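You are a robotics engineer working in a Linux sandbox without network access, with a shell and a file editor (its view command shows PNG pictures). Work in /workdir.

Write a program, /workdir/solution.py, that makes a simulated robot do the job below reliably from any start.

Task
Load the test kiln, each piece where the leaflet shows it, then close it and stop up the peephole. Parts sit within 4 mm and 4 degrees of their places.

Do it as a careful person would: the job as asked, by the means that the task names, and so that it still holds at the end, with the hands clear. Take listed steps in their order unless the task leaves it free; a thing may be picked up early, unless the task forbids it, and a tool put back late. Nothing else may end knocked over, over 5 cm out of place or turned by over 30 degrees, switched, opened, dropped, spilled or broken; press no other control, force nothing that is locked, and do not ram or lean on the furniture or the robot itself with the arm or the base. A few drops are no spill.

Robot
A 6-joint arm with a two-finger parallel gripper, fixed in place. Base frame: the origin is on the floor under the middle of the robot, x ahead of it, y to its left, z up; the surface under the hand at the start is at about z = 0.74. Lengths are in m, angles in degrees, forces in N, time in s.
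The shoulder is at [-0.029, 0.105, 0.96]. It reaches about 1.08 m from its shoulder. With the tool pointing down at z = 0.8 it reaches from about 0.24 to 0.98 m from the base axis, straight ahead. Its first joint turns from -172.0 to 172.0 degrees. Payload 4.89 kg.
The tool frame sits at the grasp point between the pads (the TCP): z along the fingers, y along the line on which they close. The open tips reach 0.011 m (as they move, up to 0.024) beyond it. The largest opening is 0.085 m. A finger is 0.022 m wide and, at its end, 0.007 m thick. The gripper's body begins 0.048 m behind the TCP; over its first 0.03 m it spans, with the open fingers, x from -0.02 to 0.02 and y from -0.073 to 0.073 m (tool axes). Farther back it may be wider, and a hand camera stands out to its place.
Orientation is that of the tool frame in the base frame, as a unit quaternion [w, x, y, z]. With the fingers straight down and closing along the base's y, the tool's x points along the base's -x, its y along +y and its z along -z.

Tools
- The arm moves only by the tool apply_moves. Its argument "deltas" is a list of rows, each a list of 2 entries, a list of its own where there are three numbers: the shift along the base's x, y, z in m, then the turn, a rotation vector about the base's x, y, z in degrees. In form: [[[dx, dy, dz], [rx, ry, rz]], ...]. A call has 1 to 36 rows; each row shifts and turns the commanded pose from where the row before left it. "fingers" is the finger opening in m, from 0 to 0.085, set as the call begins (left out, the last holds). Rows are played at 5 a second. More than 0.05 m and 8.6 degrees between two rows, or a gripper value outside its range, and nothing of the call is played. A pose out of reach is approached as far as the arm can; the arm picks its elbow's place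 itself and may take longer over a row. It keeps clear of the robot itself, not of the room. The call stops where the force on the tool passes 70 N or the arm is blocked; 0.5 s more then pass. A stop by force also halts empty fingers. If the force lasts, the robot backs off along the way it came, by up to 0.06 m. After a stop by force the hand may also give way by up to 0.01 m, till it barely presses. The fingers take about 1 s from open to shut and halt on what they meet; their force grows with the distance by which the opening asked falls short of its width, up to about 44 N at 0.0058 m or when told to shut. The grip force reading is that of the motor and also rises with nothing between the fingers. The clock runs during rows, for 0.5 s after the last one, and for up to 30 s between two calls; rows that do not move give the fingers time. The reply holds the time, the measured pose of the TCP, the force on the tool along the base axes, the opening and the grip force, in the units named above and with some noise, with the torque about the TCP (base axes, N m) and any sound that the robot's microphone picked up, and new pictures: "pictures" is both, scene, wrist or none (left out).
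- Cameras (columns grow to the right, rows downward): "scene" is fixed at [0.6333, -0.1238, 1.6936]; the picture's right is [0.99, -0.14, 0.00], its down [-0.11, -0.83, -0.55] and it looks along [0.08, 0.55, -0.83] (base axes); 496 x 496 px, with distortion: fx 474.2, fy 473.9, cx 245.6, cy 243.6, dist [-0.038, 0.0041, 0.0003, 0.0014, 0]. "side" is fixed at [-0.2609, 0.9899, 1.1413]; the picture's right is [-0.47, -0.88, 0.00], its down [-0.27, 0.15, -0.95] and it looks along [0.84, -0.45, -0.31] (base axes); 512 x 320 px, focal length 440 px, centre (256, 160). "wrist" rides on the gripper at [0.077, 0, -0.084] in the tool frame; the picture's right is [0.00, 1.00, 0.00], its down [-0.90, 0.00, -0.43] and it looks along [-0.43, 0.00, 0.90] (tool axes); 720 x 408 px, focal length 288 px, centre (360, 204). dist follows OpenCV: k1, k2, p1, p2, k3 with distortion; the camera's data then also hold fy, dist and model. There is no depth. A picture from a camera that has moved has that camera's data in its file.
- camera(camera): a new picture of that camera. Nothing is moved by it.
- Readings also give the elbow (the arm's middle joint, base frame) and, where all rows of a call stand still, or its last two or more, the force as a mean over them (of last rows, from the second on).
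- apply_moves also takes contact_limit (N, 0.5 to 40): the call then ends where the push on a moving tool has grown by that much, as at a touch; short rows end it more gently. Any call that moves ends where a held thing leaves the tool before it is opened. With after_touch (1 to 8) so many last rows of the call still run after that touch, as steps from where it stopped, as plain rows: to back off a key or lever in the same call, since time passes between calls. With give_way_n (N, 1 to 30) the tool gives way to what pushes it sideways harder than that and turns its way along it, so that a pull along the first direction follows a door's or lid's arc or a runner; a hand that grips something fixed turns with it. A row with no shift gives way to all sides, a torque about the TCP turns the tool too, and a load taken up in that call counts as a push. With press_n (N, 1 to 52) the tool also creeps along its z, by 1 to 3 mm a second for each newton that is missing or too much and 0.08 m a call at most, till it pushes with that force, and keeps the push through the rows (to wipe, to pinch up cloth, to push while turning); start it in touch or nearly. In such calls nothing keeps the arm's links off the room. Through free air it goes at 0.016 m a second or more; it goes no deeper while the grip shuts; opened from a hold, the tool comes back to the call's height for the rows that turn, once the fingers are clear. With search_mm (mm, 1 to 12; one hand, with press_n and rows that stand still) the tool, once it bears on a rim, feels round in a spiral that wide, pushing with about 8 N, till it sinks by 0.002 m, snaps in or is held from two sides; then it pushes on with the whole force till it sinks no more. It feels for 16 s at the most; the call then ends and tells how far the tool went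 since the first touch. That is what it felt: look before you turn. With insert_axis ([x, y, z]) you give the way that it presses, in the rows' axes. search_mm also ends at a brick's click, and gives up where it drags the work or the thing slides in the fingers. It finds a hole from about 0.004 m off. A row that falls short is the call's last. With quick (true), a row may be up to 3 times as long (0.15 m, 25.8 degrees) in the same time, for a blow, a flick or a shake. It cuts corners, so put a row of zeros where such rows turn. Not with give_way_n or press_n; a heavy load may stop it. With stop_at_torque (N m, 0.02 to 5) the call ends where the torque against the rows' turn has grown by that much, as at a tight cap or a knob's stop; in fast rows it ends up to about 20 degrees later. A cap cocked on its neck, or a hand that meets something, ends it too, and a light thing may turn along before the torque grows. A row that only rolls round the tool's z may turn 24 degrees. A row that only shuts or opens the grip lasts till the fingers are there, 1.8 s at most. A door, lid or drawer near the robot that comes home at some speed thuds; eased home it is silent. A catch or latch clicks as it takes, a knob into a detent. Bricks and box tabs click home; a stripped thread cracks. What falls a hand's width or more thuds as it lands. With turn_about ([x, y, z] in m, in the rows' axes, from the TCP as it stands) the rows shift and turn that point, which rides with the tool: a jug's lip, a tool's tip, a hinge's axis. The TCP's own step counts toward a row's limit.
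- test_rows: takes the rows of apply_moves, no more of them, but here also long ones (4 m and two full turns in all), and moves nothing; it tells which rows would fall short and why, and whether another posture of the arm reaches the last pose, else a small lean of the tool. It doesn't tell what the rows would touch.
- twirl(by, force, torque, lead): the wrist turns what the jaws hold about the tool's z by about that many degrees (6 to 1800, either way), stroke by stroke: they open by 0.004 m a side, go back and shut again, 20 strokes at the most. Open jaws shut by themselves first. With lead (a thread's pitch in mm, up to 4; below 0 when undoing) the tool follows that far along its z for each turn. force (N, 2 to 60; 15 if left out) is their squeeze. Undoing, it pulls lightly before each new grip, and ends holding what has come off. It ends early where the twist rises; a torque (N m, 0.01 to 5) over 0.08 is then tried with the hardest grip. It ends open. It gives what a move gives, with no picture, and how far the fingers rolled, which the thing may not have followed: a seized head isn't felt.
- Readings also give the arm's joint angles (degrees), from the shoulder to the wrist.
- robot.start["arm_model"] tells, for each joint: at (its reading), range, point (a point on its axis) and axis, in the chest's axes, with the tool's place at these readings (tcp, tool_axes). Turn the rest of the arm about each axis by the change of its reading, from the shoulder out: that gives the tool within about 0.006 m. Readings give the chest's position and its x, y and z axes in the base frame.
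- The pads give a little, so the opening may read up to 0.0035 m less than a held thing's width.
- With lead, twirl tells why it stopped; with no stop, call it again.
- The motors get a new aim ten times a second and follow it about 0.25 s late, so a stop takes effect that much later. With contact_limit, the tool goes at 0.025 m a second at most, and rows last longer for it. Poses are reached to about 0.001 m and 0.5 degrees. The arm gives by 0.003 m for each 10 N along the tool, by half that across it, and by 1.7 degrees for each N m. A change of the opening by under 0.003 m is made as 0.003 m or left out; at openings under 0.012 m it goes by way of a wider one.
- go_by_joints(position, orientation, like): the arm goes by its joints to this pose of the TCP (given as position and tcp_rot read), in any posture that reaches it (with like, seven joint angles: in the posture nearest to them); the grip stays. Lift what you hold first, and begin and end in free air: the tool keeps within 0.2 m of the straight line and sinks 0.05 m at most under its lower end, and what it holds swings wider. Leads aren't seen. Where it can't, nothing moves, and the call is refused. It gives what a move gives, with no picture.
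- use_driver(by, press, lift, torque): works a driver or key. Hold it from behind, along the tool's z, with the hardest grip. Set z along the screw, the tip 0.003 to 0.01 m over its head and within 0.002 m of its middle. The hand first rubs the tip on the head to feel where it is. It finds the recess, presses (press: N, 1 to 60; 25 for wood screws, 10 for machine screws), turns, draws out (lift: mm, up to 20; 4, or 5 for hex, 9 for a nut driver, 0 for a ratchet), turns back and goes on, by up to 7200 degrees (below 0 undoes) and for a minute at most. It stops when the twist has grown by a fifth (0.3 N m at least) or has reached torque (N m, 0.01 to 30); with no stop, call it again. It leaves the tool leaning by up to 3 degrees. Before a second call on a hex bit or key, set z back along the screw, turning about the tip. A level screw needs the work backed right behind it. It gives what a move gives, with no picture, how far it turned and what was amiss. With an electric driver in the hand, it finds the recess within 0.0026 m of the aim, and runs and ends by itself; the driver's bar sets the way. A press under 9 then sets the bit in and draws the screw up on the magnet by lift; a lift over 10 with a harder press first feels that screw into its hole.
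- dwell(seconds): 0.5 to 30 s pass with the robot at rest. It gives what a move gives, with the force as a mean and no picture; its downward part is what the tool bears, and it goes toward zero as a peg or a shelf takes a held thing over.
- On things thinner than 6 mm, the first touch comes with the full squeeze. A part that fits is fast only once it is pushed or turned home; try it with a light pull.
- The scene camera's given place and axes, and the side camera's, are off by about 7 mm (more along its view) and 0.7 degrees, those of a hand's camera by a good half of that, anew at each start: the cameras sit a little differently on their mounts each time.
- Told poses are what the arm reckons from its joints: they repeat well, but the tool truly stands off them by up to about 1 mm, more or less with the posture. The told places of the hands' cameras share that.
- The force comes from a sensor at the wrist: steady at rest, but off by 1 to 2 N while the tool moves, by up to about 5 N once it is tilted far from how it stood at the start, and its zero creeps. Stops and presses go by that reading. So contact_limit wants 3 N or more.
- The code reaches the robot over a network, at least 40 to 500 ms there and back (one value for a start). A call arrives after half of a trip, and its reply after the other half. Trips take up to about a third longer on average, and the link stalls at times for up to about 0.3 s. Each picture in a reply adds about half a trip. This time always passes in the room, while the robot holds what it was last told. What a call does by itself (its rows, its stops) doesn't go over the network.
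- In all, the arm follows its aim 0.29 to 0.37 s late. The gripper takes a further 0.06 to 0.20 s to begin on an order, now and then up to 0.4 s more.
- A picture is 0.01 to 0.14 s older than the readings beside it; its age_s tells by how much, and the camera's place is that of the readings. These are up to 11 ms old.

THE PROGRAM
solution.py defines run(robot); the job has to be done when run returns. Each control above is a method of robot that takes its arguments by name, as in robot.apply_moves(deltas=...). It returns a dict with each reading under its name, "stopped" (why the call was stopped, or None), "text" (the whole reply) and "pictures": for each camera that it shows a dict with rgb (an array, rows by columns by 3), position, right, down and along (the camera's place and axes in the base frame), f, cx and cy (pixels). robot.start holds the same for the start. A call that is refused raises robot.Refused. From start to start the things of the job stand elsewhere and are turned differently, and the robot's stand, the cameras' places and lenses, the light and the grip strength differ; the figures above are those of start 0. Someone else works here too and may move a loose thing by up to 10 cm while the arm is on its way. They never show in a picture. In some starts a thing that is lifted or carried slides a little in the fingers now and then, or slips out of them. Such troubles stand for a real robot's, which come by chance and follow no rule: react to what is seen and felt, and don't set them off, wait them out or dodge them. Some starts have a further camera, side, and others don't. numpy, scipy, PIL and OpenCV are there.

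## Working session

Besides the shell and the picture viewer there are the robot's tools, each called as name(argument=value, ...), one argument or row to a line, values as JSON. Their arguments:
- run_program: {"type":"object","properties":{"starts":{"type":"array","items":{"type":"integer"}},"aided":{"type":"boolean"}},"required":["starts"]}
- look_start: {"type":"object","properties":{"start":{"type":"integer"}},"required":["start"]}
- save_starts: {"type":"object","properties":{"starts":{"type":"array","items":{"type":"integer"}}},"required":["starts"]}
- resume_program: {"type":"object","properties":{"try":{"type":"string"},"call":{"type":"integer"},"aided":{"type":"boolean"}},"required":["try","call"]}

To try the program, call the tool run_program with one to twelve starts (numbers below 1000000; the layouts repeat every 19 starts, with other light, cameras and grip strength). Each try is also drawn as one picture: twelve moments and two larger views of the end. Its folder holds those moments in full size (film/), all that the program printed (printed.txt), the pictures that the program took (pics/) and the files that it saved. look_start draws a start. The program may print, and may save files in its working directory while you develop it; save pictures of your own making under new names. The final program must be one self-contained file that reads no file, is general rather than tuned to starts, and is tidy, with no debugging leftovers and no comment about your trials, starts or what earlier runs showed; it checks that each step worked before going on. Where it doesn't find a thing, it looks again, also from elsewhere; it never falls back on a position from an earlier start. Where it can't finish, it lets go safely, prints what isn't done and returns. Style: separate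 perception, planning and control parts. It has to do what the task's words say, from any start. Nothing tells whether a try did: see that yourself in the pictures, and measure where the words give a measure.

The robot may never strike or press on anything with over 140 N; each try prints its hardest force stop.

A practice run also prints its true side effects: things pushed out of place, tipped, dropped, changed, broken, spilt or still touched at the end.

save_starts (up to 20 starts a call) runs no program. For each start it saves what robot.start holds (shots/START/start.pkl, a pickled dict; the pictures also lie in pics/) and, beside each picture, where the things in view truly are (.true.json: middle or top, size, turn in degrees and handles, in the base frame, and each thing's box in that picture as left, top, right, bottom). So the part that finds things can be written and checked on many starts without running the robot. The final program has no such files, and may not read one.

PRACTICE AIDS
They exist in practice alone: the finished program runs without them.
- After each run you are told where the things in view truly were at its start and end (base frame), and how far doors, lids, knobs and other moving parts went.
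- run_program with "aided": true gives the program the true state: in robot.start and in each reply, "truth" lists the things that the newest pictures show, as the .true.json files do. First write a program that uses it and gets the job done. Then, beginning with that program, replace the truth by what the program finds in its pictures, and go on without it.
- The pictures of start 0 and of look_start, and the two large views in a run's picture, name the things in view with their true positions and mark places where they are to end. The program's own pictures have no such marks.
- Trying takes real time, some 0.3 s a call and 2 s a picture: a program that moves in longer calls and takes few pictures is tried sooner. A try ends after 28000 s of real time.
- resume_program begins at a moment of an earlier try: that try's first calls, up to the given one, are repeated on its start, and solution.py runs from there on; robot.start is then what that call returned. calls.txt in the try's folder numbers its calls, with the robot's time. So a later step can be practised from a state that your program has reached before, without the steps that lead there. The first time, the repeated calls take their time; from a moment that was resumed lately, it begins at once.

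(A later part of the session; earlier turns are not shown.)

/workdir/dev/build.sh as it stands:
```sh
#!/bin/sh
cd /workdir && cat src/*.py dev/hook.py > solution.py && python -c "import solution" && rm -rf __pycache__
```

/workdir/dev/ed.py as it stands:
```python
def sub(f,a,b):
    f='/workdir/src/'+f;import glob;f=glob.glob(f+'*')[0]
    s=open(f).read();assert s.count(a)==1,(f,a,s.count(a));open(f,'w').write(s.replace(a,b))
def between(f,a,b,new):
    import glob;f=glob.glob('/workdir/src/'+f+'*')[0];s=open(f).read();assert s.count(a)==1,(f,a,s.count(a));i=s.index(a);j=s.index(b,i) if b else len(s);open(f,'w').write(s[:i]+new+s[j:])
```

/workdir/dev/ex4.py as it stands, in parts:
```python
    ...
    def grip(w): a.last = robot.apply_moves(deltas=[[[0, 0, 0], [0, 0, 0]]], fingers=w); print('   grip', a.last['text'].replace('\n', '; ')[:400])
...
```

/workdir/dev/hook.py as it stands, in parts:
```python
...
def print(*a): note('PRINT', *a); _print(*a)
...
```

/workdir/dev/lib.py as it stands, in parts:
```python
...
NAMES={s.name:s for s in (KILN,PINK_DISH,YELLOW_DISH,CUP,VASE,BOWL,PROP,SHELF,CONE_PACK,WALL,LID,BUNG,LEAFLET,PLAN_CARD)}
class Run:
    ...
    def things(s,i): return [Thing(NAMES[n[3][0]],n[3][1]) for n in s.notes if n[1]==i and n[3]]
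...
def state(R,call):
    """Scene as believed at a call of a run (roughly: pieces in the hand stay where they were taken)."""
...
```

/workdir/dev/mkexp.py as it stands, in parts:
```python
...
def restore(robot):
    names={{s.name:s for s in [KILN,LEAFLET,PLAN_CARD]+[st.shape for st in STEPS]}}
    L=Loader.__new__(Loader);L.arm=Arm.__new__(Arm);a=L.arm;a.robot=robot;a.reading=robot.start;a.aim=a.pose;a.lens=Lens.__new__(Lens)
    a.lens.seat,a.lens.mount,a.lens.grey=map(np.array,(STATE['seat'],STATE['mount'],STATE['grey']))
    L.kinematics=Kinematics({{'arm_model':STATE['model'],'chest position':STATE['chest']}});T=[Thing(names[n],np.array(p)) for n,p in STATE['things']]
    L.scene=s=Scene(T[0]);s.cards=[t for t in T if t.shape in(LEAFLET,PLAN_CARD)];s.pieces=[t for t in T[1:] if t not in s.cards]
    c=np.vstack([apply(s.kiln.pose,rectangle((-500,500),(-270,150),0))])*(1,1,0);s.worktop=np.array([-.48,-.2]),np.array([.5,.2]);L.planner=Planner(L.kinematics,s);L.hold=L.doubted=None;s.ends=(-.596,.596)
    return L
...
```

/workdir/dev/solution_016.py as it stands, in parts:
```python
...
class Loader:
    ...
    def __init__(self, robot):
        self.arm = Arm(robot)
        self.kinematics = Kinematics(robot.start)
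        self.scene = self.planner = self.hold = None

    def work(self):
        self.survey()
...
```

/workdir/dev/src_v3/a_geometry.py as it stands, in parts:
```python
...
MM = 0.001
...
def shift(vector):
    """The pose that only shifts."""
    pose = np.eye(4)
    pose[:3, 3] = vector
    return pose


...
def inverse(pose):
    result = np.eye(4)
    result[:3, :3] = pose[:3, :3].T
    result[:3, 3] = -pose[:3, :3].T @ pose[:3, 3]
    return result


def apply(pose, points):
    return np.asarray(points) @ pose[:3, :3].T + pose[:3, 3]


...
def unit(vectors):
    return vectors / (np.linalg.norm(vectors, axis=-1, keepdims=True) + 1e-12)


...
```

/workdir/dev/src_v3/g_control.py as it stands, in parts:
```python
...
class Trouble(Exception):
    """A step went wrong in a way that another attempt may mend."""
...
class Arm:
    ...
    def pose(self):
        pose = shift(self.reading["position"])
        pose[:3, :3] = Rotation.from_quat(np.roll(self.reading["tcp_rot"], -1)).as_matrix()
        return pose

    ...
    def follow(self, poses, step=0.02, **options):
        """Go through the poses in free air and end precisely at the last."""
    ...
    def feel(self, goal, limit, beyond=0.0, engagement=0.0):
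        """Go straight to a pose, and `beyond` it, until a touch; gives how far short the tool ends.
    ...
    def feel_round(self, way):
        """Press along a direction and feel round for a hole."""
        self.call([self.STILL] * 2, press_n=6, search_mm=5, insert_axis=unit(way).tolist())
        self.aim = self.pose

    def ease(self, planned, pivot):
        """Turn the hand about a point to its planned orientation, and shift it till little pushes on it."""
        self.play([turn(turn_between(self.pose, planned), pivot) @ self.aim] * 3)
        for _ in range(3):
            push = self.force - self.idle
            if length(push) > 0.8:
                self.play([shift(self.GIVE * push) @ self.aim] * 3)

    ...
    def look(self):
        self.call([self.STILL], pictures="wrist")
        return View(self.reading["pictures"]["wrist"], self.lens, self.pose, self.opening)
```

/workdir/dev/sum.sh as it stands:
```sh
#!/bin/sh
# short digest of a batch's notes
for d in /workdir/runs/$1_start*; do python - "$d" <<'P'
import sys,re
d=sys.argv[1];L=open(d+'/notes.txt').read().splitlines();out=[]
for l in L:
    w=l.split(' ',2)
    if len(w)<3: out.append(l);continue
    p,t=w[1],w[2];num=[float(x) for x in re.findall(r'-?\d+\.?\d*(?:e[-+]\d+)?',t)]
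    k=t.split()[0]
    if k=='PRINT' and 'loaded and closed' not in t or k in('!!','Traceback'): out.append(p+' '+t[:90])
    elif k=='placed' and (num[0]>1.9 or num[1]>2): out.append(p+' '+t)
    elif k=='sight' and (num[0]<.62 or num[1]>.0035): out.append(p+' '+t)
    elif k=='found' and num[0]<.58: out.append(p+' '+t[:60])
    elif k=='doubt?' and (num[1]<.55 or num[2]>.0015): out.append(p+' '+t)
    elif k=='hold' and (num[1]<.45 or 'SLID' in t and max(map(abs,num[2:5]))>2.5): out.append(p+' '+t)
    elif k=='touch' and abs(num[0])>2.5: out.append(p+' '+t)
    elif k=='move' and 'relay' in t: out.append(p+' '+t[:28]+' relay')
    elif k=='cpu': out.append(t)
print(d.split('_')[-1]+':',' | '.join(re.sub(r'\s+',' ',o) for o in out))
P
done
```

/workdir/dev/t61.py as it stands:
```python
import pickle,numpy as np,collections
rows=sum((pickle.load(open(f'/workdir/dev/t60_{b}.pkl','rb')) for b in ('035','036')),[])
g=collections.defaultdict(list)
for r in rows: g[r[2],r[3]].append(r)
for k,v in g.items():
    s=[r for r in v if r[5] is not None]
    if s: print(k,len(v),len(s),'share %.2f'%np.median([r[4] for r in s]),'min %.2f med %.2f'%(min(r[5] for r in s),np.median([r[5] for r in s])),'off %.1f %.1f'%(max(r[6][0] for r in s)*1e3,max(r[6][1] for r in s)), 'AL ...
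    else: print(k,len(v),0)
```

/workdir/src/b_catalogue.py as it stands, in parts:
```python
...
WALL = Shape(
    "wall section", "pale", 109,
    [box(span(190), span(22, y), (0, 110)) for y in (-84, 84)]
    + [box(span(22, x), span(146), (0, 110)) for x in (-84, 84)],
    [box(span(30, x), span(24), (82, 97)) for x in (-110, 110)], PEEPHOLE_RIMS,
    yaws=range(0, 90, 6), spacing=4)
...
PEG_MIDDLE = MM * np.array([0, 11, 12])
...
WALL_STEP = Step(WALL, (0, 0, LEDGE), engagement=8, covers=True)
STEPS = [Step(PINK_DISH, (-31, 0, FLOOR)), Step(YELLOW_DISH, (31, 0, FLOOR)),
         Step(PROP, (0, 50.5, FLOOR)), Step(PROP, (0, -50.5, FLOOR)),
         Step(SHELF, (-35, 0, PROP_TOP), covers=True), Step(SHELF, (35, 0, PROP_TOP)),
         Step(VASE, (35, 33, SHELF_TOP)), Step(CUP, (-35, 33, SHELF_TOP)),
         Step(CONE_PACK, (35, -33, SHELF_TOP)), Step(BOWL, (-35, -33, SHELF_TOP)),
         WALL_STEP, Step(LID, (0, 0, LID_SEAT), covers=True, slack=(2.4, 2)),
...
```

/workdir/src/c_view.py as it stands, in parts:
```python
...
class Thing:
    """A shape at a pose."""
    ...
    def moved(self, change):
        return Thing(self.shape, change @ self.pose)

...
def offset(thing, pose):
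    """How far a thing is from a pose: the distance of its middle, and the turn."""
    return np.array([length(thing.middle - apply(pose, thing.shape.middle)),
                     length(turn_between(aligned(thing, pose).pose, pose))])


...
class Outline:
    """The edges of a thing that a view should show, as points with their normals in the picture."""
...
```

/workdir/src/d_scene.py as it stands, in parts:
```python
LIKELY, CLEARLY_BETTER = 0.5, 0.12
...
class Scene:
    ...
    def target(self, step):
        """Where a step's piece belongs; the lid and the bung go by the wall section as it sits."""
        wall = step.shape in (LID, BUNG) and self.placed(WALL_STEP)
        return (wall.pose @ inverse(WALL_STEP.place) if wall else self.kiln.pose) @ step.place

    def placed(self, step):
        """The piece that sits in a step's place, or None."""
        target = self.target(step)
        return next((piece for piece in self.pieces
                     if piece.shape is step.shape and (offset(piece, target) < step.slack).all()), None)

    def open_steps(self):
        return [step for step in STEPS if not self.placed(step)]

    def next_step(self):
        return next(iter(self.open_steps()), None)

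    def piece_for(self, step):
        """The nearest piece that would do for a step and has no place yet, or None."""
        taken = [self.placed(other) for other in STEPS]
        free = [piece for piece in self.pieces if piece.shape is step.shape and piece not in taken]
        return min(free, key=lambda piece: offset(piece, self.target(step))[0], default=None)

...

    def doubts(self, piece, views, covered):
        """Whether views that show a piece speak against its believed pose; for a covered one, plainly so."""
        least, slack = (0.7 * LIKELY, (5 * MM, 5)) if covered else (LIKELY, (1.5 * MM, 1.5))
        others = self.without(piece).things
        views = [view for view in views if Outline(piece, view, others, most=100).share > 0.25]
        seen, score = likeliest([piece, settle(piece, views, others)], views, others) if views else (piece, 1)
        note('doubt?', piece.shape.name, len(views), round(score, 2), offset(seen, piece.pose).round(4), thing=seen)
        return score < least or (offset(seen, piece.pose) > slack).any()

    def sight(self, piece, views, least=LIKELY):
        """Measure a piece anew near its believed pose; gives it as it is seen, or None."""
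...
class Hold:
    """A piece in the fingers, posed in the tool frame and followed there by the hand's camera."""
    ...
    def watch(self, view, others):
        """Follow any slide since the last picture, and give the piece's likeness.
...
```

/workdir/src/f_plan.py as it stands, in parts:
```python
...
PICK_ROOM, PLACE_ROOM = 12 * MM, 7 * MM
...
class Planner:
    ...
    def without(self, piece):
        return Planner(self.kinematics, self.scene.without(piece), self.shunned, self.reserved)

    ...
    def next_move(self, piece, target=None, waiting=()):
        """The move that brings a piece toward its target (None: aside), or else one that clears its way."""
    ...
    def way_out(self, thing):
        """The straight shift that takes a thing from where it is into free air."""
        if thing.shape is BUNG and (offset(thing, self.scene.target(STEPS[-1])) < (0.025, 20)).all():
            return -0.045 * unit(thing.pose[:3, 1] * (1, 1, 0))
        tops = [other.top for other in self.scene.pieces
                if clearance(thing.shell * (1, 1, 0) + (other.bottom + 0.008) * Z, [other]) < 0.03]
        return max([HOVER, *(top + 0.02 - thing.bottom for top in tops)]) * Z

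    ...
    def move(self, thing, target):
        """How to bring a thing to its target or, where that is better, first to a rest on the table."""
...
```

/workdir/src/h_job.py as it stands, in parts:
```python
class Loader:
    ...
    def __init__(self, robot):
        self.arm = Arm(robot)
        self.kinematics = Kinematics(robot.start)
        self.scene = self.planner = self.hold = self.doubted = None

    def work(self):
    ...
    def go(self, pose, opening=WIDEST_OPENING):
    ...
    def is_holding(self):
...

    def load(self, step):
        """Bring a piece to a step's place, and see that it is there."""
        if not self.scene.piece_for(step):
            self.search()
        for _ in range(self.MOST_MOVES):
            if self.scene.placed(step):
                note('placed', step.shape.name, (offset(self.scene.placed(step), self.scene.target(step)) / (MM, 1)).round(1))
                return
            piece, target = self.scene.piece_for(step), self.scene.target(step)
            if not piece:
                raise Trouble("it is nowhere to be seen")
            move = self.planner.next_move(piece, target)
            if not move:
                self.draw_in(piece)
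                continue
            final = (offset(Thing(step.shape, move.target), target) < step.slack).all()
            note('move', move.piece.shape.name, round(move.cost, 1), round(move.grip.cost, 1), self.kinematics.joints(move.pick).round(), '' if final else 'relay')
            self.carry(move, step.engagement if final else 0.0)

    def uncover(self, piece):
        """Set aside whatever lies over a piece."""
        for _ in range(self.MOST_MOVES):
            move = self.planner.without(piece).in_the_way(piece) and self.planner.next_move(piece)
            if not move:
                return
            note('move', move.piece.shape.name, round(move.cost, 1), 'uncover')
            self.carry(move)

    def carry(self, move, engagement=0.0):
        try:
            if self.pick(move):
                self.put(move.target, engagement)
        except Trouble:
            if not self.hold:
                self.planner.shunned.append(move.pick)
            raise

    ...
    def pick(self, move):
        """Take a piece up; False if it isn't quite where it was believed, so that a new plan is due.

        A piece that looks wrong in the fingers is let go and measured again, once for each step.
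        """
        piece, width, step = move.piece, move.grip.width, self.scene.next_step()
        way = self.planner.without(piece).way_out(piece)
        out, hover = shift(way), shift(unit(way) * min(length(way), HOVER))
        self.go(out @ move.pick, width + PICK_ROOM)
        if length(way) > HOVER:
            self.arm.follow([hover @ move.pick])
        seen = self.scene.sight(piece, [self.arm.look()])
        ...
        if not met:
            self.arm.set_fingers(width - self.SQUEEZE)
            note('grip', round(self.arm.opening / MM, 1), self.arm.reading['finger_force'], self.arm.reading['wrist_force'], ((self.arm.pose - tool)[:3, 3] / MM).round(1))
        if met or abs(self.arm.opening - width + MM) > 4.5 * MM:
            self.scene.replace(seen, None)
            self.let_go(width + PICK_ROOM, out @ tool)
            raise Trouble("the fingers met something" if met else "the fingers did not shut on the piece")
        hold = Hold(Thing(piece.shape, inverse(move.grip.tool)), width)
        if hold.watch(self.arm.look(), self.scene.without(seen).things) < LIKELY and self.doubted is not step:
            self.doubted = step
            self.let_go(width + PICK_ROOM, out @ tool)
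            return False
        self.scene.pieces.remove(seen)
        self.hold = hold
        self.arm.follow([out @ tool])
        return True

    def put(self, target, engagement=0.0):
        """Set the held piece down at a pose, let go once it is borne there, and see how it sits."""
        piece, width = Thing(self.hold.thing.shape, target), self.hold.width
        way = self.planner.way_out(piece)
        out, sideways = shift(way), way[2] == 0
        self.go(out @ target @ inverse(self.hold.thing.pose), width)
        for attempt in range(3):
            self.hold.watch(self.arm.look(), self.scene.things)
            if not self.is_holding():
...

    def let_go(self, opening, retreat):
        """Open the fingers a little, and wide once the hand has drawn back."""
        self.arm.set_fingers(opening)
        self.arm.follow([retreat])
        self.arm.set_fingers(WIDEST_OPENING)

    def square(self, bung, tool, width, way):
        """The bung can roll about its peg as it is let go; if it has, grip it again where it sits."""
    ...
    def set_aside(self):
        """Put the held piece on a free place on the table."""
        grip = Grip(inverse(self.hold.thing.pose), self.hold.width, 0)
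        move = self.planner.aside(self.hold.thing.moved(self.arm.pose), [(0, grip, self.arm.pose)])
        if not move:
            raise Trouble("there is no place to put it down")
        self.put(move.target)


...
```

View /workdir/view/a.png

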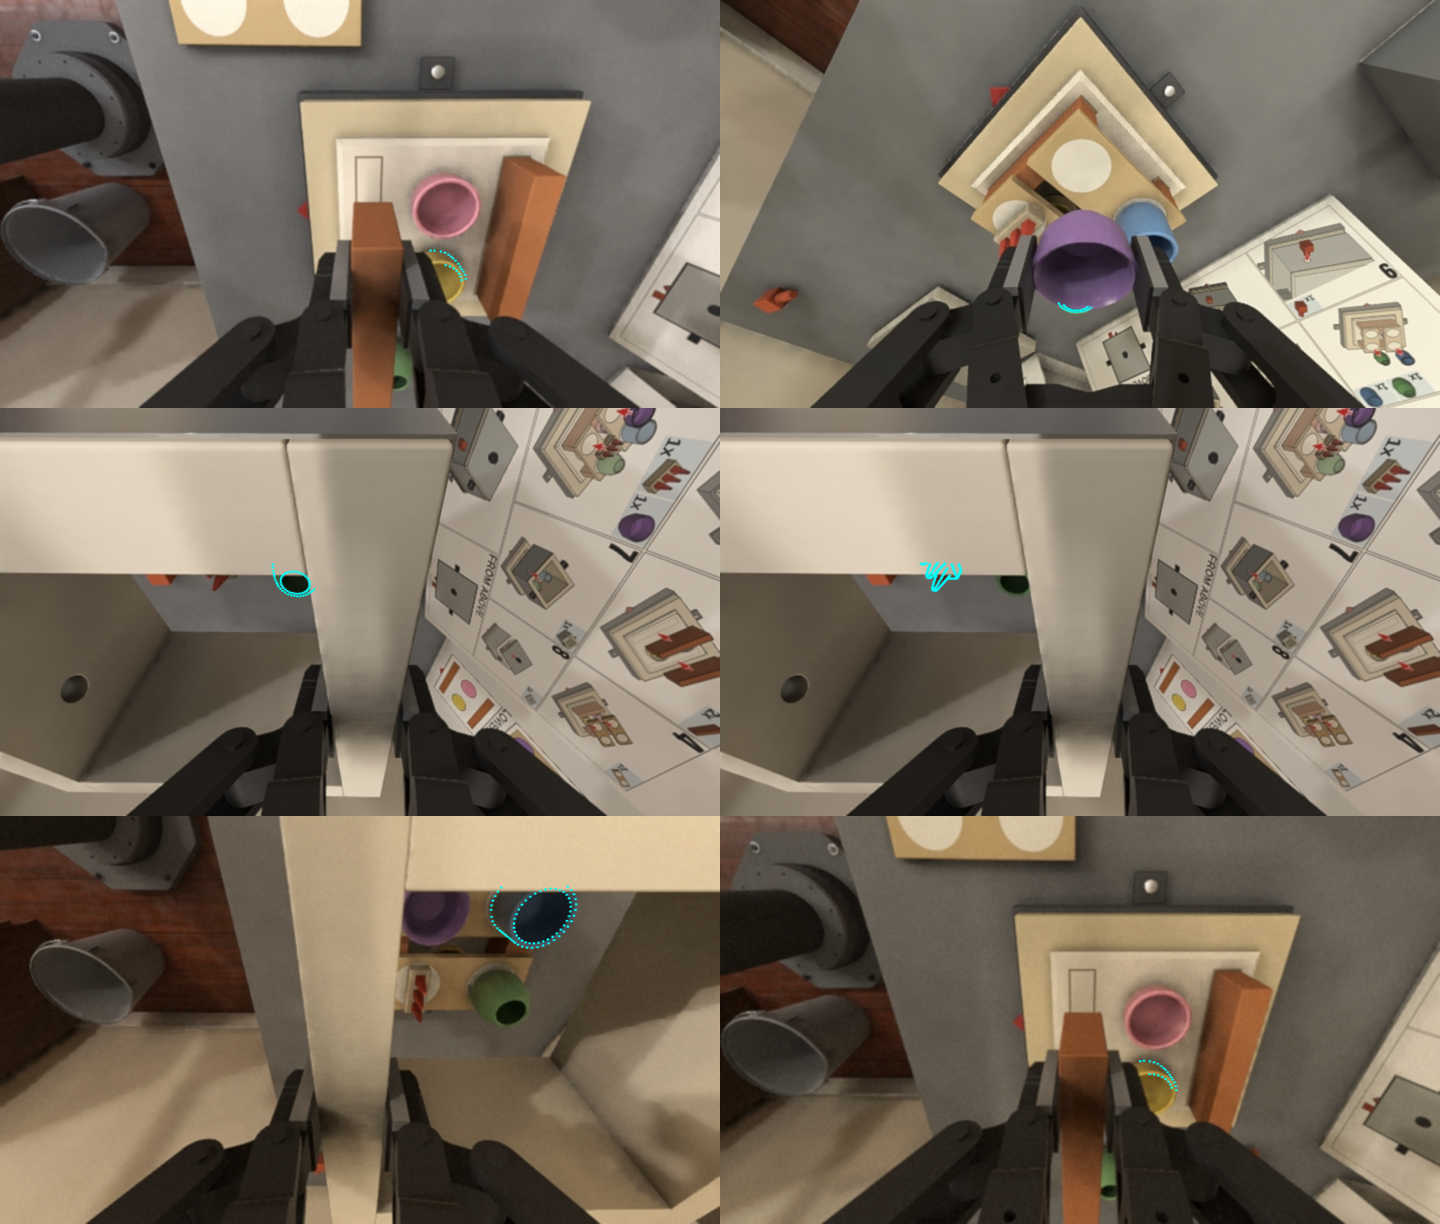

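```bash
cd /workdir && rm -rf dev/src_v4 && cp -r src dev/src_v4 && python - <<'E'
exec(open('/workdir/dev/ed.py').read())
between('d','    def placed(self, step):','    def open_steps',
'''    def fills(self, piece, step):
        return piece.shape is step.shape and (offset(piece, self.target(step)) < step.slack).all()

    def placed(self, step):
        """The piece that sits in a step's place, or None."""
        return next((piece for piece in self.pieces if self.fills(piece, step)), None)

''')
sub('d','''    def doubts(self, piece, views, covered):
        """Whether views that show a piece speak against its believed pose; for a covered one, plainly so."""
        least, slack = (0.7 * LIKELY, (5 * MM, 5)) if covered else (LIKELY, (1.5 * MM, 1.5))
        others = self.without(piece).things
        views = [view for view in views if Outline(piece, view, others, most=100).share > 0.25]
''','''    def doubts(self, piece, views, plainly, held=None):
        """Whether views that show a piece speak against its believed pose.

        Past a held piece, only a view that shows most of it counts.
        """
        least, slack = (0.7 * LIKELY, (5 * MM, 5)) if plainly else (LIKELY, (1.5 * MM, 1.5))
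        others, share = self.without(piece).things + ([held] if held else []), 0.7 if held else 0.25
        views = [view for view in views if Outline(piece, view, others, most=100).share > share]
''')
sub('h','''        self.scene = self.planner = self.hold = self.doubted = None
''','''        self.scene = self.planner = self.hold = None
        self.doubts = Counter()
''')
sub('h','''            final = (offset(Thing(step.shape, move.target), target) < step.slack).all()
''','')
sub('h',"'' if final else 'relay')","'' if self.scene.fills(Thing(move.piece.shape, move.target), step) else 'relay')")
sub('h','self.carry(move, step.engagement if final else 0.0)','self.carry(move)')
sub('h','def carry(self, move, engagement=0.0):','def carry(self, move):')
sub('h','self.put(move.target, engagement)','self.put(move.target)')
sub('h','''    def load(self, step):
''','''    def heeds(self, doubt):
        """A doubt that rests on a single picture is heeded once for each step."""
        key = doubt, self.scene.next_step()
        self.doubts[key] += 1
        return self.doubts[key] == 1

    def load(self, step):
''')
sub('h','A piece that looks wrong in the fingers is let go and measured again, once for each step.','A piece that looks wrong in the fingers is let go and measured again.')
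sub('h','''< LIKELY and self.doubted is not step:
            self.doubted = step
''','''< LIKELY and self.heeds("grip"):
''')
between('h','    def put(self, target, engagement=0.0):','    def let_go',
'''    def put(self, target):
        """Set the held piece down at a pose, let go once it is borne there, and see how it sits."""
        piece, width = Thing(self.hold.thing.shape, target), self.hold.width
        step = next((step for step in STEPS if self.scene.fills(piece, step)), None)
        way, engagement = self.planner.way_out(piece), step.engagement if step else 0.0
        out, sideways = shift(way), way[2] == 0
        self.go(out @ target @ inverse(self.hold.thing.pose), width)
        for attempt in range(3):
            self.check_hold(step)
            tool = target @ inverse(self.hold.thing.pose)
            self.arm.follow([out @ tool])
            short = self.arm.feel(tool, 8 if engagement else 5, 8 * MM, engagement)
            if sideways and attempt > 0 and short > 3.5 * MM:
                self.arm.feel_round(-way)
                short = (self.arm.pose - tool)[:3, 3] @ unit(way)
            note('touch', round(short / MM, 1), self.arm.reading['wrist_force'], round(self.arm.opening / MM, 1), ((self.arm.pose - tool)[:3, 3] @ target[:3, :3] / MM).round(1))
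            if short < (3.5 * MM if sideways or attempt == 0 else 0.01):
                break
            self.arm.follow([shift(way - short * unit(way)) @ self.arm.aim])
            if short > 0.015 and not sideways:
                self.planner.shunned.append(tool)
                raise Trouble("something is in the piece's way")
        else:
            raise Trouble("the piece does not go home")
        if sideways:
            self.arm.ease(tool, apply(target, PEG_MIDDLE))
        self.hold = None
        self.scene.pieces.append(piece)
        self.let_go(width + PLACE_ROOM, shift(way - short * unit(way)) @ self.arm.aim)
        if sideways:
            self.square(piece, tool, width, way)
        elif not self.scene.sight(piece, [self.arm.look()]):
            raise Trouble(f"the {piece.shape.name} is not as it was put")

    def check_hold(self, step):
        """Measure the piece in the fingers; on its way to a step's place, also look over the kiln's load."""
        view = self.arm.look()
        self.hold.watch(view, self.scene.things)
        if not self.is_holding():
            raise Trouble("the piece has slipped out")
        load = filter(None, map(self.scene.placed, STEPS if step else ()))
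        held = self.hold.thing.moved(view.tool)
        if any(self.scene.doubts(piece, [view], True, held) for piece in load) and self.heeds("load"):
            raise Trouble("something in the kiln seems to have moved")

''')
E
sh dev/build.sh && cat > dev/t60.py <<'E'
exec(open('/workdir/dev/lib.py').read())
import os
rows=[];last=[None]
def note(*a,**k): last[0]=a
for d in sys.argv[1:]:
    R=Run(os.path.basename(d))
    for j,(n,i,t,th,_) in enumerate(R.notes[:-1]):
        if t.startswith('hold') and R.notes[j+1][2].startswith('touch'):
            sc,pl,held=state(R,n)
            sc=sc.without(held)
            inhand=Thing(NAMES[th[0]],th[1]);v=R.view(i);t0=time.process_time()
            for piece in filter(None,map(sc.placed,STEPS)):
                sc.doubts(piece,[v],True,inhand);a=last[0]
                rows.append((d,i,inhand.shape.name,piece.shape.name,time.process_time()-t0,a[3] if a[2] else None,a[4]))
pickle.dump(rows,open('/workdir/dev/t60_%s.pkl'%os.path.basename(sys.argv[1])[:3],'wb'))
E
export OMP_NUM_THREADS=1 OPENBLAS_NUM_THREADS=1
(python dev/t60.py runs/035_start* 2>&1 | tail -5) & (python dev/t60.py runs/036_start* 2>&1 | tail -5); wait; python dev/t61.py | grep -v ' [0-9]* 0$' | head -40
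```

```text
('yellow dish', 'pink dish') 24 24 share 0.18 min 0.66 med 0.77 off 0.8 0.0 ALARMS 0
('prop', 'pink dish') 49 48 share 0.18 min 0.52 med 0.71 off 0.8 0.0 ALARMS 0
('prop', 'yellow dish') 49 45 share 0.21 min 0.64 med 0.76 off 0.6 0.0 ALARMS 0
('prop', 'prop') 25 24 share 0.34 min 0.66 med 0.78 off 2.0 0.8 ALARMS 0
('shelf', 'yellow dish') 49 21 share 0.19 min 0.70 med 0.78 off 0.7 0.0 ALARMS 0
('shelf', 'prop') 98 42 share 0.28 min 0.54 med 0.78 off 1.3 0.6 ALARMS 0
('shelf', 'shelf') 25 10 share 0.40 min 0.62 med 0.72 off 1.0 0.2 ALARMS 0
('green vase', 'shelf') 54 53 share 0.35 min 0.50 med 0.72 off 0.9 0.2 ALARMS 0
('blue cup', 'shelf') 48 24 share 0.28 min 0.59 med 0.75 off 1.4 0.2 ALARMS 0
('cone pack', 'shelf') 48 2 share 0.33 min 0.77 med 0.80 off 0.0 0.0 ALARMS 0
('cone pack', 'green vase') 24 1 share 0.20 min 0.86 med 0.86 off 0.7 0.0 ALARMS 0
('purple bowl', 'shelf') 48 18 share 0.28 min 0.63 med 0.74 off 1.2 0.1 ALARMS 0
('purple bowl', 'green vase') 24 12 share 0.31 min 0.68 med 0.75 off 0.8 0.0 ALARMS 0
('purple bowl', 'blue cup') 24 1 share 0.31 min 0.62 med 0.62 off 0.0 0.0 ALARMS 0
('purple bowl', 'cone pack') 24 14 share 0.40 min 0.74 med 0.79 off 1.5 0.4 ALARMS 0
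('wall section', 'shelf') 56 1 share 0.25 min 0.67 med 0.67 off 0.0 0.0 ALARMS 0
('wall section', 'green vase') 28 18 share 0.20 min 0.69 med 0.81 off 0.7 0.0 ALARMS 0
('wall section', 'blue cup') 28 18 share 0.23 min 0.42 med 0.73 off 1.3 0.0 ALARMS 0
('wall section', 'cone pack') 28 18 share 0.29 min 0.65 med 0.72 off 1.1 0.3 ALARMS 0
('wall section', 'purple bowl') 28 13 share 0.31 min 0.70 med 0.86 off 1.1 0.0 ALARMS 0
```

run_program(
  starts=[264],
  aided=true,
)

```text
start 264: the program ran to its end; ended at 705 s after 278 calls; force stops 0; side effects: none; picture: runs/038_start264/film.png
truly, at the start (base frame, m): kiln prop middle [0.208, 0.658, 0.759], turned 133.0 degrees; kiln shelf middle [0.481, 0.633, 0.744], turned -51.0 degrees; kiln prop middle [0.327, 0.686, 0.759], turned 151.0 degrees; kiln shelf middle [0.442, 0.474, 0.744], turned -159.0 degrees; pink unfired dish middle [0.834, 0.1, 0.751], turned -165.0 degrees; yellow unfired dish middle [0.711, 0.325, 0.751], turned -112.0 degrees; blue unfired cup middle [0.728, 0.241, 0.759], turned 131.0 degrees; green unfired vase middle [0.533, 0.382, 0.761], turned -38.0 degrees; purple unfired bowl middle [0.846, 0.372, 0.754], turned -109.0 degrees; witness cone pack middle [0.799, 0.171, 0.758], turned -35.0 degrees; kiln wall section middle [0.461, 0.87, 0.795], turned 27.0 degrees; kiln lid middle [0.962, 0.262, 0.766], turned 147.0 degrees; peephole bung middle [0.873, 0.033, 0.752], turned -153.0 degrees
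truly, at the end (base frame, m): kiln prop middle [0.607, 0.453, 0.802], turned -45.0 degrees; kiln shelf middle [0.668, 0.463, 0.825], turned -45.0 degrees; kiln prop middle [0.679, 0.524, 0.802], turned 135.0 degrees; kiln shelf middle [0.618, 0.512, 0.825], turned 135.0 degrees; pink unfired dish middle [0.622, 0.509, 0.794], turned -95.0 degrees; yellow unfired dish middle [0.665, 0.466, 0.794], turned -96.0 degrees; blue unfired cup middle [0.642, 0.536, 0.849], turned 114.0 degrees; green unfired vase middle [0.691, 0.487, 0.851], turned -53.0 degrees; purple unfired bowl middle [0.596, 0.489, 0.844], turned -94.0 degrees; witness cone pack middle [0.645, 0.44, 0.848], turned -45.0 degrees; kiln wall section middle [0.643, 0.489, 0.83], turned -45.0 degrees; kiln lid middle [0.643, 0.488, 0.904], turned 136.0 degrees; peephole bung middle [0.6, 0.396, 0.848], turned -45.0 degrees; test kiln leaflet middle [0.882, 0.702, 0.873], turned -58.0 degrees
The kiln is loaded and closed, and the peephole is stopped.
```

```bash
cd /workdir && sh dev/sum.sh 038 | cut -c1-1500; tail -70 runs/038_start264/notes.txt | cut -c1-130
```

```text
start264: p69 hold bung 0.65 0.86 [ 2.1 0. -2.7] [ 0. 2. -0.1] SLID | cpu 80 sim 704.7 pictures 75
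204 p56 doubt? prop 2 0.77 [0. 0.]
204 p56 doubt? yellow dish 1 0.71 [0. 0.]
204 p56 doubt? pink dish 1 0.75 [0. 0.]
204 p56 move wall section 1.8 0.2 [ 54.  64.  39. 112.  94.  26.] 
206 p57 sight wall section 0.74 [0.0012 0.0677]
210 p57 grip 22.0 22.4 [-1.4, -0.4, 0.4] [-0.5 -0.2 -0.2]
211 p58 hold wall section 0.55 0.74 [-0.3  0.1  0.3] [0.1 0.4 0. ] 
214 p59 hold wall section 0.47 0.66 [ 0.2 -0.2  0.8] [ 0.5 -0.1 -0.2] SLID
214 p59 doubt? pink dish 0 1 [0. 0.]
214 p59 doubt? yellow dish 0 1 [0. 0.]
214 p59 doubt? prop 0 1 [0. 0.]
214 p59 doubt? prop 0 1 [0. 0.]
214 p59 doubt? shelf 0 1 [0. 0.]
214 p59 doubt? shelf 0 1 [0. 0.]
214 p59 doubt? green vase 1 0.8 [0. 0.]
214 p59 doubt? blue cup 0 1 [0. 0.]
214 p59 doubt? cone pack 1 0.68 [0. 0.]
214 p59 doubt? purple bowl 0 1 [0. 0.]
219 p59 touch -0.1 [-1.8, -0.8, 5.6] 22.0 [-1.4 -0.9 -0.1]
224 p60 sight wall section 0.81 [0.0011 0.1021]
224 p60 placed wall section [1.1 0.1]
228 p62 doubt? wall section 2 0.74 [0. 0.]
228 p62 doubt? purple bowl 2 0.93 [0.0007 0.    ]
228 p62 doubt? cone pack 2 0.77 [0. 0.]
228 p62 doubt? blue cup 2 0.78 [0. 0.]
228 p62 doubt? green vase 2 0.79 [0. 0.]
228 p62 move lid 0.8 0.2 [  7.  71.  30. 111.  87. -19.] 
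230 p63 sight lid 0.9 [0.0012 0.0734]
234 p63 grip 31.6 22.9 [-1.0, 0.8, 0.0] [0.  0.3 1. ]
235 p64 hold lid 0.46 0.8 [ 0.5 -0.3  0.7] [-0.1  0.1 -0.2] 
238 p65 hold lid 0.69 0.69
238 p65 doubt? pink dish 0 1 [0. 0.]
238 p65 doubt? yellow dish 0 1 [0. 0.]
238 p65 doubt? prop 0 1 [0. 0.]
238 p65 doubt? prop 0 1 [0. 0.]
238 p65 doubt? shelf 0 1 [0. 0.]
238 p65 doubt? shelf 0 1 [0. 0.]
238 p65 doubt? green vase 0 1 [0. 0.]
238 p65 doubt? blue cup 0 1 [0. 0.]
238 p65 doubt? cone pack 0 1 [0. 0.]
238 p65 doubt? purple bowl 0 1 [0. 0.]
238 p65 doubt? wall section 0 1 [0. 0.]
241 p65 touch 0.8 [-0.6, 0.2, -2.6] 31.6 [0.4 0.1 0.8]
245 p66 sight lid 0.89 [0.0007 0.3421]
245 p66 placed lid [0.7 0.3]
245 p66 move bung 3.5 0.2 [ -3.  55.  68. 128.  99.  59.] 
247 p67 sight bung 0.83 [0.0009 0.8495]
251 p67 grip 23.9 22.2 [-0.7, 0.9, 0.5] [-0.5  0.4 -0.2]
252 p68 hold bung 0.31 0.71 [-4.1 -0.   3.5] [ 0.  -3.1  0.2] 
255 p69 hold bung 0.65 0.86 [ 2.1  0.  -2.7] [ 0.   2.  -0.1] SLID
255 p69 doubt? pink dish 0 1 [0. 0.]
255 p69 doubt? yellow dish 0 1 [0. 0.]
255 p69 doubt? prop 0 1 [0. 0.]
255 p69 doubt? prop 0 1 [0. 0.]
255 p69 doubt? shelf 0 1 [0. 0.]
255 p69 doubt? shelf 0 1 [0. 0.]
255 p69 doubt? green vase 0 1 [0. 0.]
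255 p69 doubt? blue cup 0 1 [0. 0.]
255 p69 doubt? cone pack 0 1 [0. 0.]
255 p69 doubt? purple bowl 0 1 [0. 0.]
255 p69 doubt? wall section 0 1 [0. 0.]
255 p69 doubt? lid 0 1 [0. 0.]
261 p69 touch 0.9 [-6.2, -4.1, -0.6] 23.9 [-1.8 -0.9  3.6]
274 p72 sight bung 0.73 [0.0017 0.2635]
274 p72 square -1.8 [ 1.8 -0.  -0.1] [-1.8  0.2  0.3] 3
274 p72 placed bung [1.7 0.3]
278 p74 doubt? bung 2 0.79 [0. 0.]
278 p74 doubt? lid 2 0.82 [0.0011 0.301 ]
278 p74 PRINT The kiln is loaded and closed, and the peephole is stopped.
278 p74 cpu 80 sim 704.7 pictures 75
```

```bash
cd /workdir && cat dev/pics.py; ls runs/037_start264 runs/037_start264/pics | head -20; ls runs/037_start264/pics | grep -c wrist.png; cat runs/037_start264/printed.txt; sed -n 195,232p runs/037_start264/calls.txt | cut -c1-170
```

```text
import cv2,glob,numpy as np,sys
num=lambda f:int(f.split('/')[-1].split('_')[0])
fs=sorted(glob.glob(glob.glob(f'/workdir/runs/*{sys.argv[1]}')[0]+'/pics/*_wrist.png'),key=num)
fs=[f for f in fs if num(f)>=int(sys.argv[2])][:int(sys.argv[3])]
ims=[]
for f in fs:
    im=cv2.resize(cv2.imread(f),None,fx=.65,fy=.65,interpolation=cv2.INTER_AREA);cv2.putText(im,str(num(f)),(5,18),0,.6,(0,255,255),2);ims.append(im)
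while len(ims)%3: ims.append(ims[0]*0)
cv2.imwrite('/workdir/view/a.png',np.vstack([np.hstack(ims[i:i+3]) for i in range(0,len(ims),3)]))
runs/037_start264:
calls.txt
film
film.png
pics
printed.txt
solution.py

runs/037_start264/pics:
000_scene.json
000_scene.png
000_side.json
000_side.png
000_wrist.json
000_wrist.png
002_wrist.json
002_wrist.png
006_wrist.json
006_wrist.png
008_wrist.json
202
lid: something in the kiln is out of place
green vase: it is nowhere to be seen
green vase: it is nowhere to be seen
green vase: it is nowhere to be seen
green vase: it is nowhere to be seen
green vase: it is nowhere to be seen
green vase: it is nowhere to be seen
green vase: it is nowhere to be seen
Given up (too many attempts). Not in place: green vase, blue cup, cone pack, lid, bung.
195 480.1 s apply_moves
196 482.4 s apply_moves
197 483.4 s apply_moves
198 487.2 s apply_moves
199 488.3 s apply_moves
200 491.6 s apply_moves
201 492.7 s apply_moves
202 495.9 s apply_moves
203 496.9 s apply_moves
204 502.5 s apply_moves
205 503.6 s apply_moves
206 510.0 s apply_moves
207 511.0 s apply_moves
208 513.1 s apply_moves
209 516.7 s apply_moves
210 518.6 s apply_moves
211 520.6 s apply_moves
212 521.6 s apply_moves
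213 524.6 s apply_moves
214 529.8 s apply_moves
215 530.8 s apply_moves
216 533.3 s apply_moves
217 538.3 s apply_moves
218 546.3 s apply_moves
219 554.0 s apply_moves
220 556.4 s apply_moves
221 557.5 s apply_moves
222 558.5 s apply_moves
223 561.1 s apply_moves
224 566.1 s apply_moves
225 574.2 s apply_moves
226 579.0 s apply_moves
227 583.9 s apply_moves
228 586.5 s apply_moves
229 589.0 s apply_moves
230 590.0 s apply_moves
231 592.5 s apply_moves
232 593.5 s apply_moves
```

```bash
cd /workdir && python dev/pics.py 037_start264 197 12
```

```text
(no output)
```

View /workdir/view/a.png

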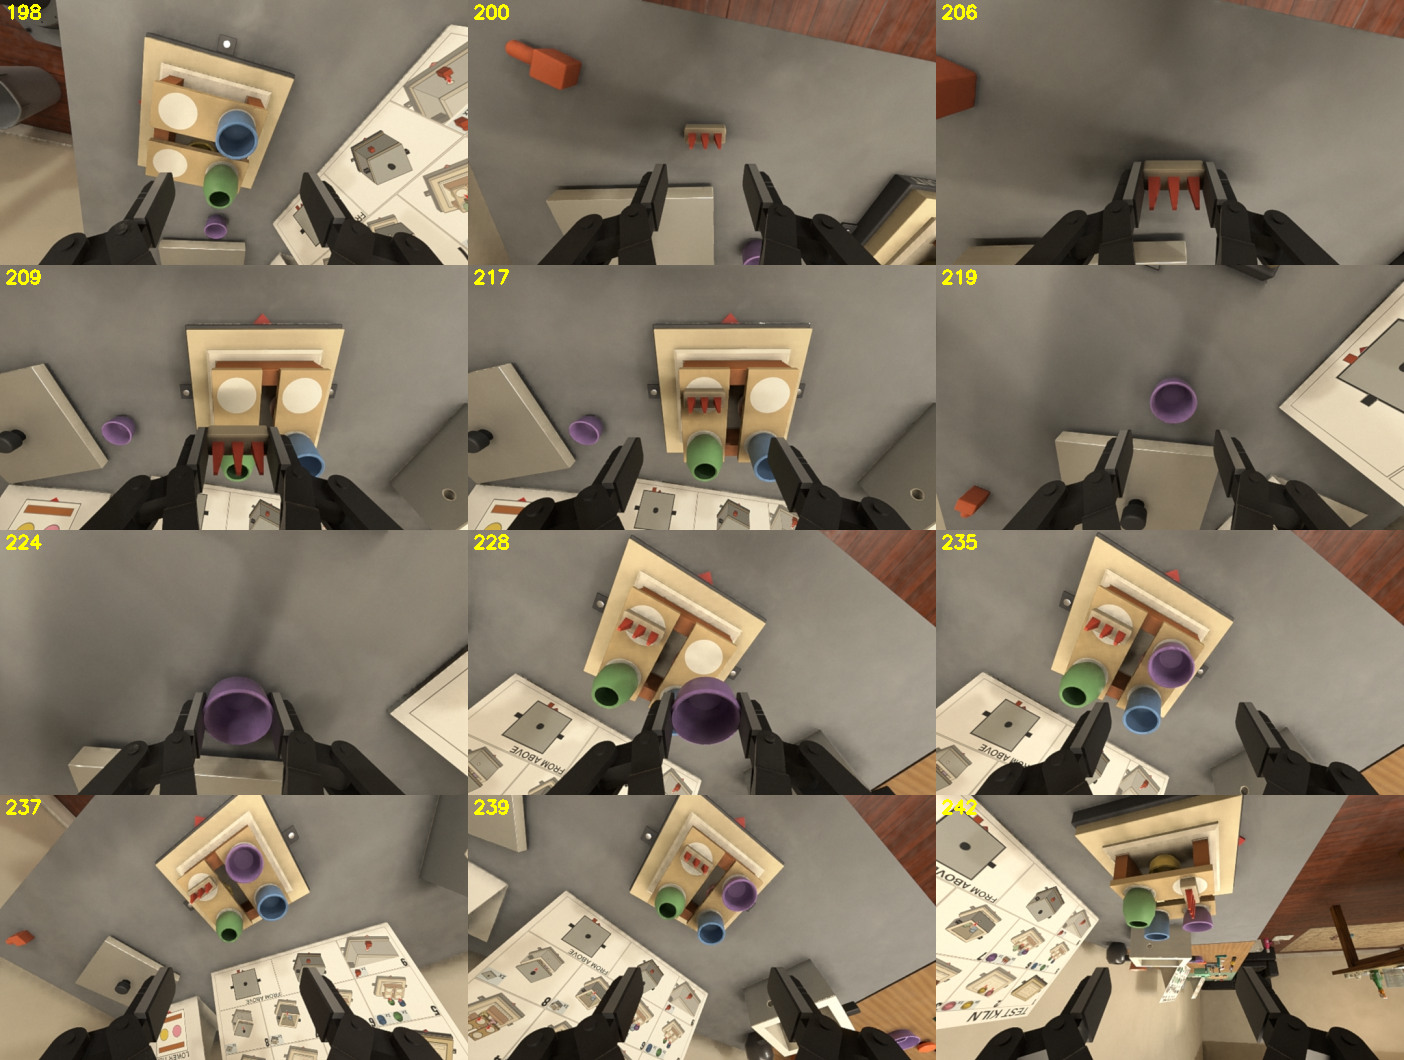

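```bash
cd /workdir && python dev/pics.py 037_start264 243 6
```

```text
(no output)
```

View /workdir/view/a.png

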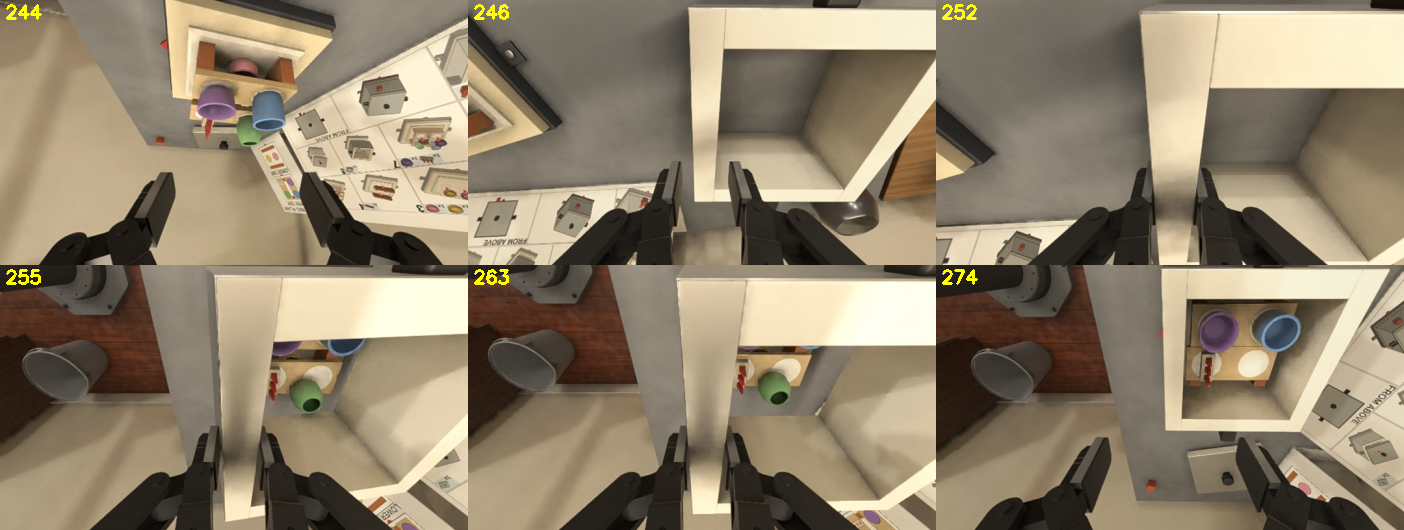

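```bash
cd /workdir && cat dev/mkexp.py; ls dev/exp* 2>/dev/null | head; sed -n 244,258p runs/037_start264/calls.txt; grep -n "wall" runs/038_start264/notes.txt | head -12 | cut -c1-100
```

```text
# python dev/mkexp.py RUN CALL exp.py : solution.py = sources + state of that run at that call + the experiment
exec(open('/workdir/dev/lib.py').read())
R=Run(sys.argv[1]);call=int(sys.argv[2]);T=[[t.shape.name,t.pose] for t in R.scene];held=None
for n in R.notes:
    if n[0]<=call and n[3] and (n[2].startswith('sight') or n[2].startswith('found') and n[1]>11):
        nm,p=n[3];same=[t for t in T if t[0]==nm];last=held if held and held[0]==nm else min(same,key=lambda t:length((t[1]-p)[:3,3]));last[1]=p;cur=last;held=None
    if n[0]<=call and n[2].startswith('hold'): held=cur
src=''.join(open(f).read() for f in sorted(glob.glob('/workdir/src/*.py')))
src+=f'''
STATE=dict(things={[(a,p.tolist()) for a,p in T]},seat={R.lens.seat.tolist()},mount={R.mount.tolist()},grey={R.grey.tolist()},model={R.start['arm_model']},chest={R.start['chest position']})
def restore(robot):
    names={{s.name:s for s in [KILN,LEAFLET,PLAN_CARD]+[st.shape for st in STEPS]}}
    L=Loader.__new__(Loader);L.arm=Arm.__new__(Arm);a=L.arm;a.robot=robot;a.reading=robot.start;a.aim=a.pose;a.lens=Lens.__new__(Lens)
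    a.lens.seat,a.lens.mount,a.lens.grey=map(np.array,(STATE['seat'],STATE['mount'],STATE['grey']))
    L.kinematics=Kinematics({{'arm_model':STATE['model'],'chest position':STATE['chest']}});T=[Thing(names[n],np.array(p)) for n,p in STATE['things']]
    L.scene=s=Scene(T[0]);s.cards=[t for t in T if t.shape in(LEAFLET,PLAN_CARD)];s.pieces=[t for t in T[1:] if t not in s.cards]
    c=np.vstack([apply(s.kiln.pose,rectangle((-500,500),(-270,150),0))])*(1,1,0);s.worktop=np.array([-.48,-.2]),np.array([.5,.2]);L.planner=Planner(L.kinematics,s);L.hold=L.doubted=None;s.ends=(-.596,.596)
    return L
def note(*a,**k): pass
'''+open(sys.argv[3]).read()
open('/workdir/solution.py','w').write(src)
244 623.0 s apply_moves
245 627.4 s apply_moves
246 628.5 s apply_moves
247 631.4 s apply_moves
248 632.5 s apply_moves
249 635.7 s apply_moves
250 636.7 s apply_moves
251 640.1 s apply_moves
252 641.1 s apply_moves
253 645.4 s apply_moves
254 646.5 s apply_moves
255 650.0 s apply_moves
256 651.0 s apply_moves
257 653.6 s apply_moves
258 654.6 s apply_moves
3:22 p10 found wall section 0.67 [-0.398  0.141  0.056] 0
158:204 p56 move wall section 1.8 0.2 [ 54.  64.  39. 112.  94.  26.] 
159:206 p57 sight wall section 0.74 [0.0012 0.0677]
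161:211 p58 hold wall section 0.55 0.74 [-0.3  0.1  0.3] [0.1 0.4 0. ] 
162:214 p59 hold wall section 0.47 0.66 [ 0.2 -0.2  0.8] [ 0.5 -0.1 -0.2] SLID
174:224 p60 sight wall section 0.81 [0.0011 0.1021]
175:224 p60 placed wall section [1.1 0.1]
176:228 p62 doubt? wall section 2 0.74 [0. 0.]
196:238 p65 doubt? wall section 0 1 [0. 0.]
215:255 p69 doubt? wall section 0 1 [0. 0.]
```

```bash
cd /workdir && sed -i 's/L.hold=L.doubted=None/L.hold=None;L.doubts=Counter()/' dev/mkexp.py && python - <<'E'
exec(open('/workdir/dev/lib.py').read())
R=Run('038_start264');seen=R.things(58)[0].moved(inverse(R.view(58).tool))
open('/workdir/dev/exp_264.py','w').write(f'''
_lines=[]
def note(*a,**k):
    if not (a[0]=='doubt?' and a[2]==0): _lines.append(' '.join(map(str,a)))
def run(robot):
    L=restore(robot);L.arm.idle=L.arm.force;L.survey=lambda:None
    wall=L.scene.piece_for(WALL_STEP);move=L.planner.next_move(wall,L.scene.target(WALL_STEP))
    L.hold=Hold(Thing(WALL,inverse(move.grip.tool)),move.grip.width);L.hold.seen=Thing(WALL,np.array({seen.pose.tolist()}));L.scene.pieces.remove(wall)
    try:
        try: L.put(move.target)
        except Trouble as t: print(t)
        L.work();print('done')
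    finally: open('notes.txt','w').write(chr(10).join(_lines))
''')
E
python dev/mkexp.py 038_start264 205 dev/exp_264.py && python -c "import solution"; rm -rf __pycache__
```

```text
(no output)
```

resume_program(
  try="037_start264",
  call=214,
)

```text
start 264: the program ran to its end; ended at 917 s after 154 calls; force stops 0; side effects: none; picture: runs/039_start264/film.png
truly, at the start (base frame, m): kiln prop middle [0.208, 0.658, 0.759], turned 133.0 degrees; kiln shelf middle [0.481, 0.633, 0.744], turned -51.0 degrees; kiln prop middle [0.327, 0.686, 0.759], turned 151.0 degrees; kiln shelf middle [0.442, 0.474, 0.744], turned -159.0 degrees; pink unfired dish middle [0.834, 0.1, 0.751], turned -165.0 degrees; yellow unfired dish middle [0.711, 0.325, 0.751], turned -112.0 degrees; blue unfired cup middle [0.728, 0.241, 0.759], turned 131.0 degrees; green unfired vase middle [0.533, 0.382, 0.761], turned -38.0 degrees; purple unfired bowl middle [0.846, 0.372, 0.754], turned -109.0 degrees; witness cone pack middle [0.799, 0.171, 0.758], turned -35.0 degrees; kiln wall section middle [0.461, 0.87, 0.795], turned 27.0 degrees; kiln lid middle [0.962, 0.262, 0.766], turned 147.0 degrees; peephole bung middle [0.873, 0.033, 0.752], turned -153.0 degrees
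truly, at the end (base frame, m): kiln prop middle [0.607, 0.453, 0.802], turned -45.0 degrees; kiln shelf middle [0.668, 0.463, 0.825], turned -45.0 degrees; kiln prop middle [0.679, 0.524, 0.802], turned 135.0 degrees; kiln shelf middle [0.619, 0.513, 0.825], turned 135.0 degrees; pink unfired dish middle [0.622, 0.51, 0.794], turned -101.0 degrees; yellow unfired dish middle [0.665, 0.466, 0.794], turned -98.0 degrees; blue unfired cup middle [0.641, 0.537, 0.849], turned 106.0 degrees; green unfired vase middle [0.691, 0.487, 0.851], turned -94.0 degrees; purple unfired bowl middle [0.596, 0.489, 0.844], turned -7.0 degrees; witness cone pack middle [0.645, 0.44, 0.848], turned -45.0 degrees; kiln wall section middle [0.644, 0.489, 0.83], turned -45.0 degrees; kiln lid middle [0.643, 0.489, 0.904], turned 135.0 degrees; peephole bung middle [0.601, 0.395, 0.848], turned -45.0 degrees; test kiln leaflet middle [0.882, 0.702, 0.873], turned -58.0 degrees
something in the kiln seems to have moved
wall section: something in the kiln is out of place
done
```

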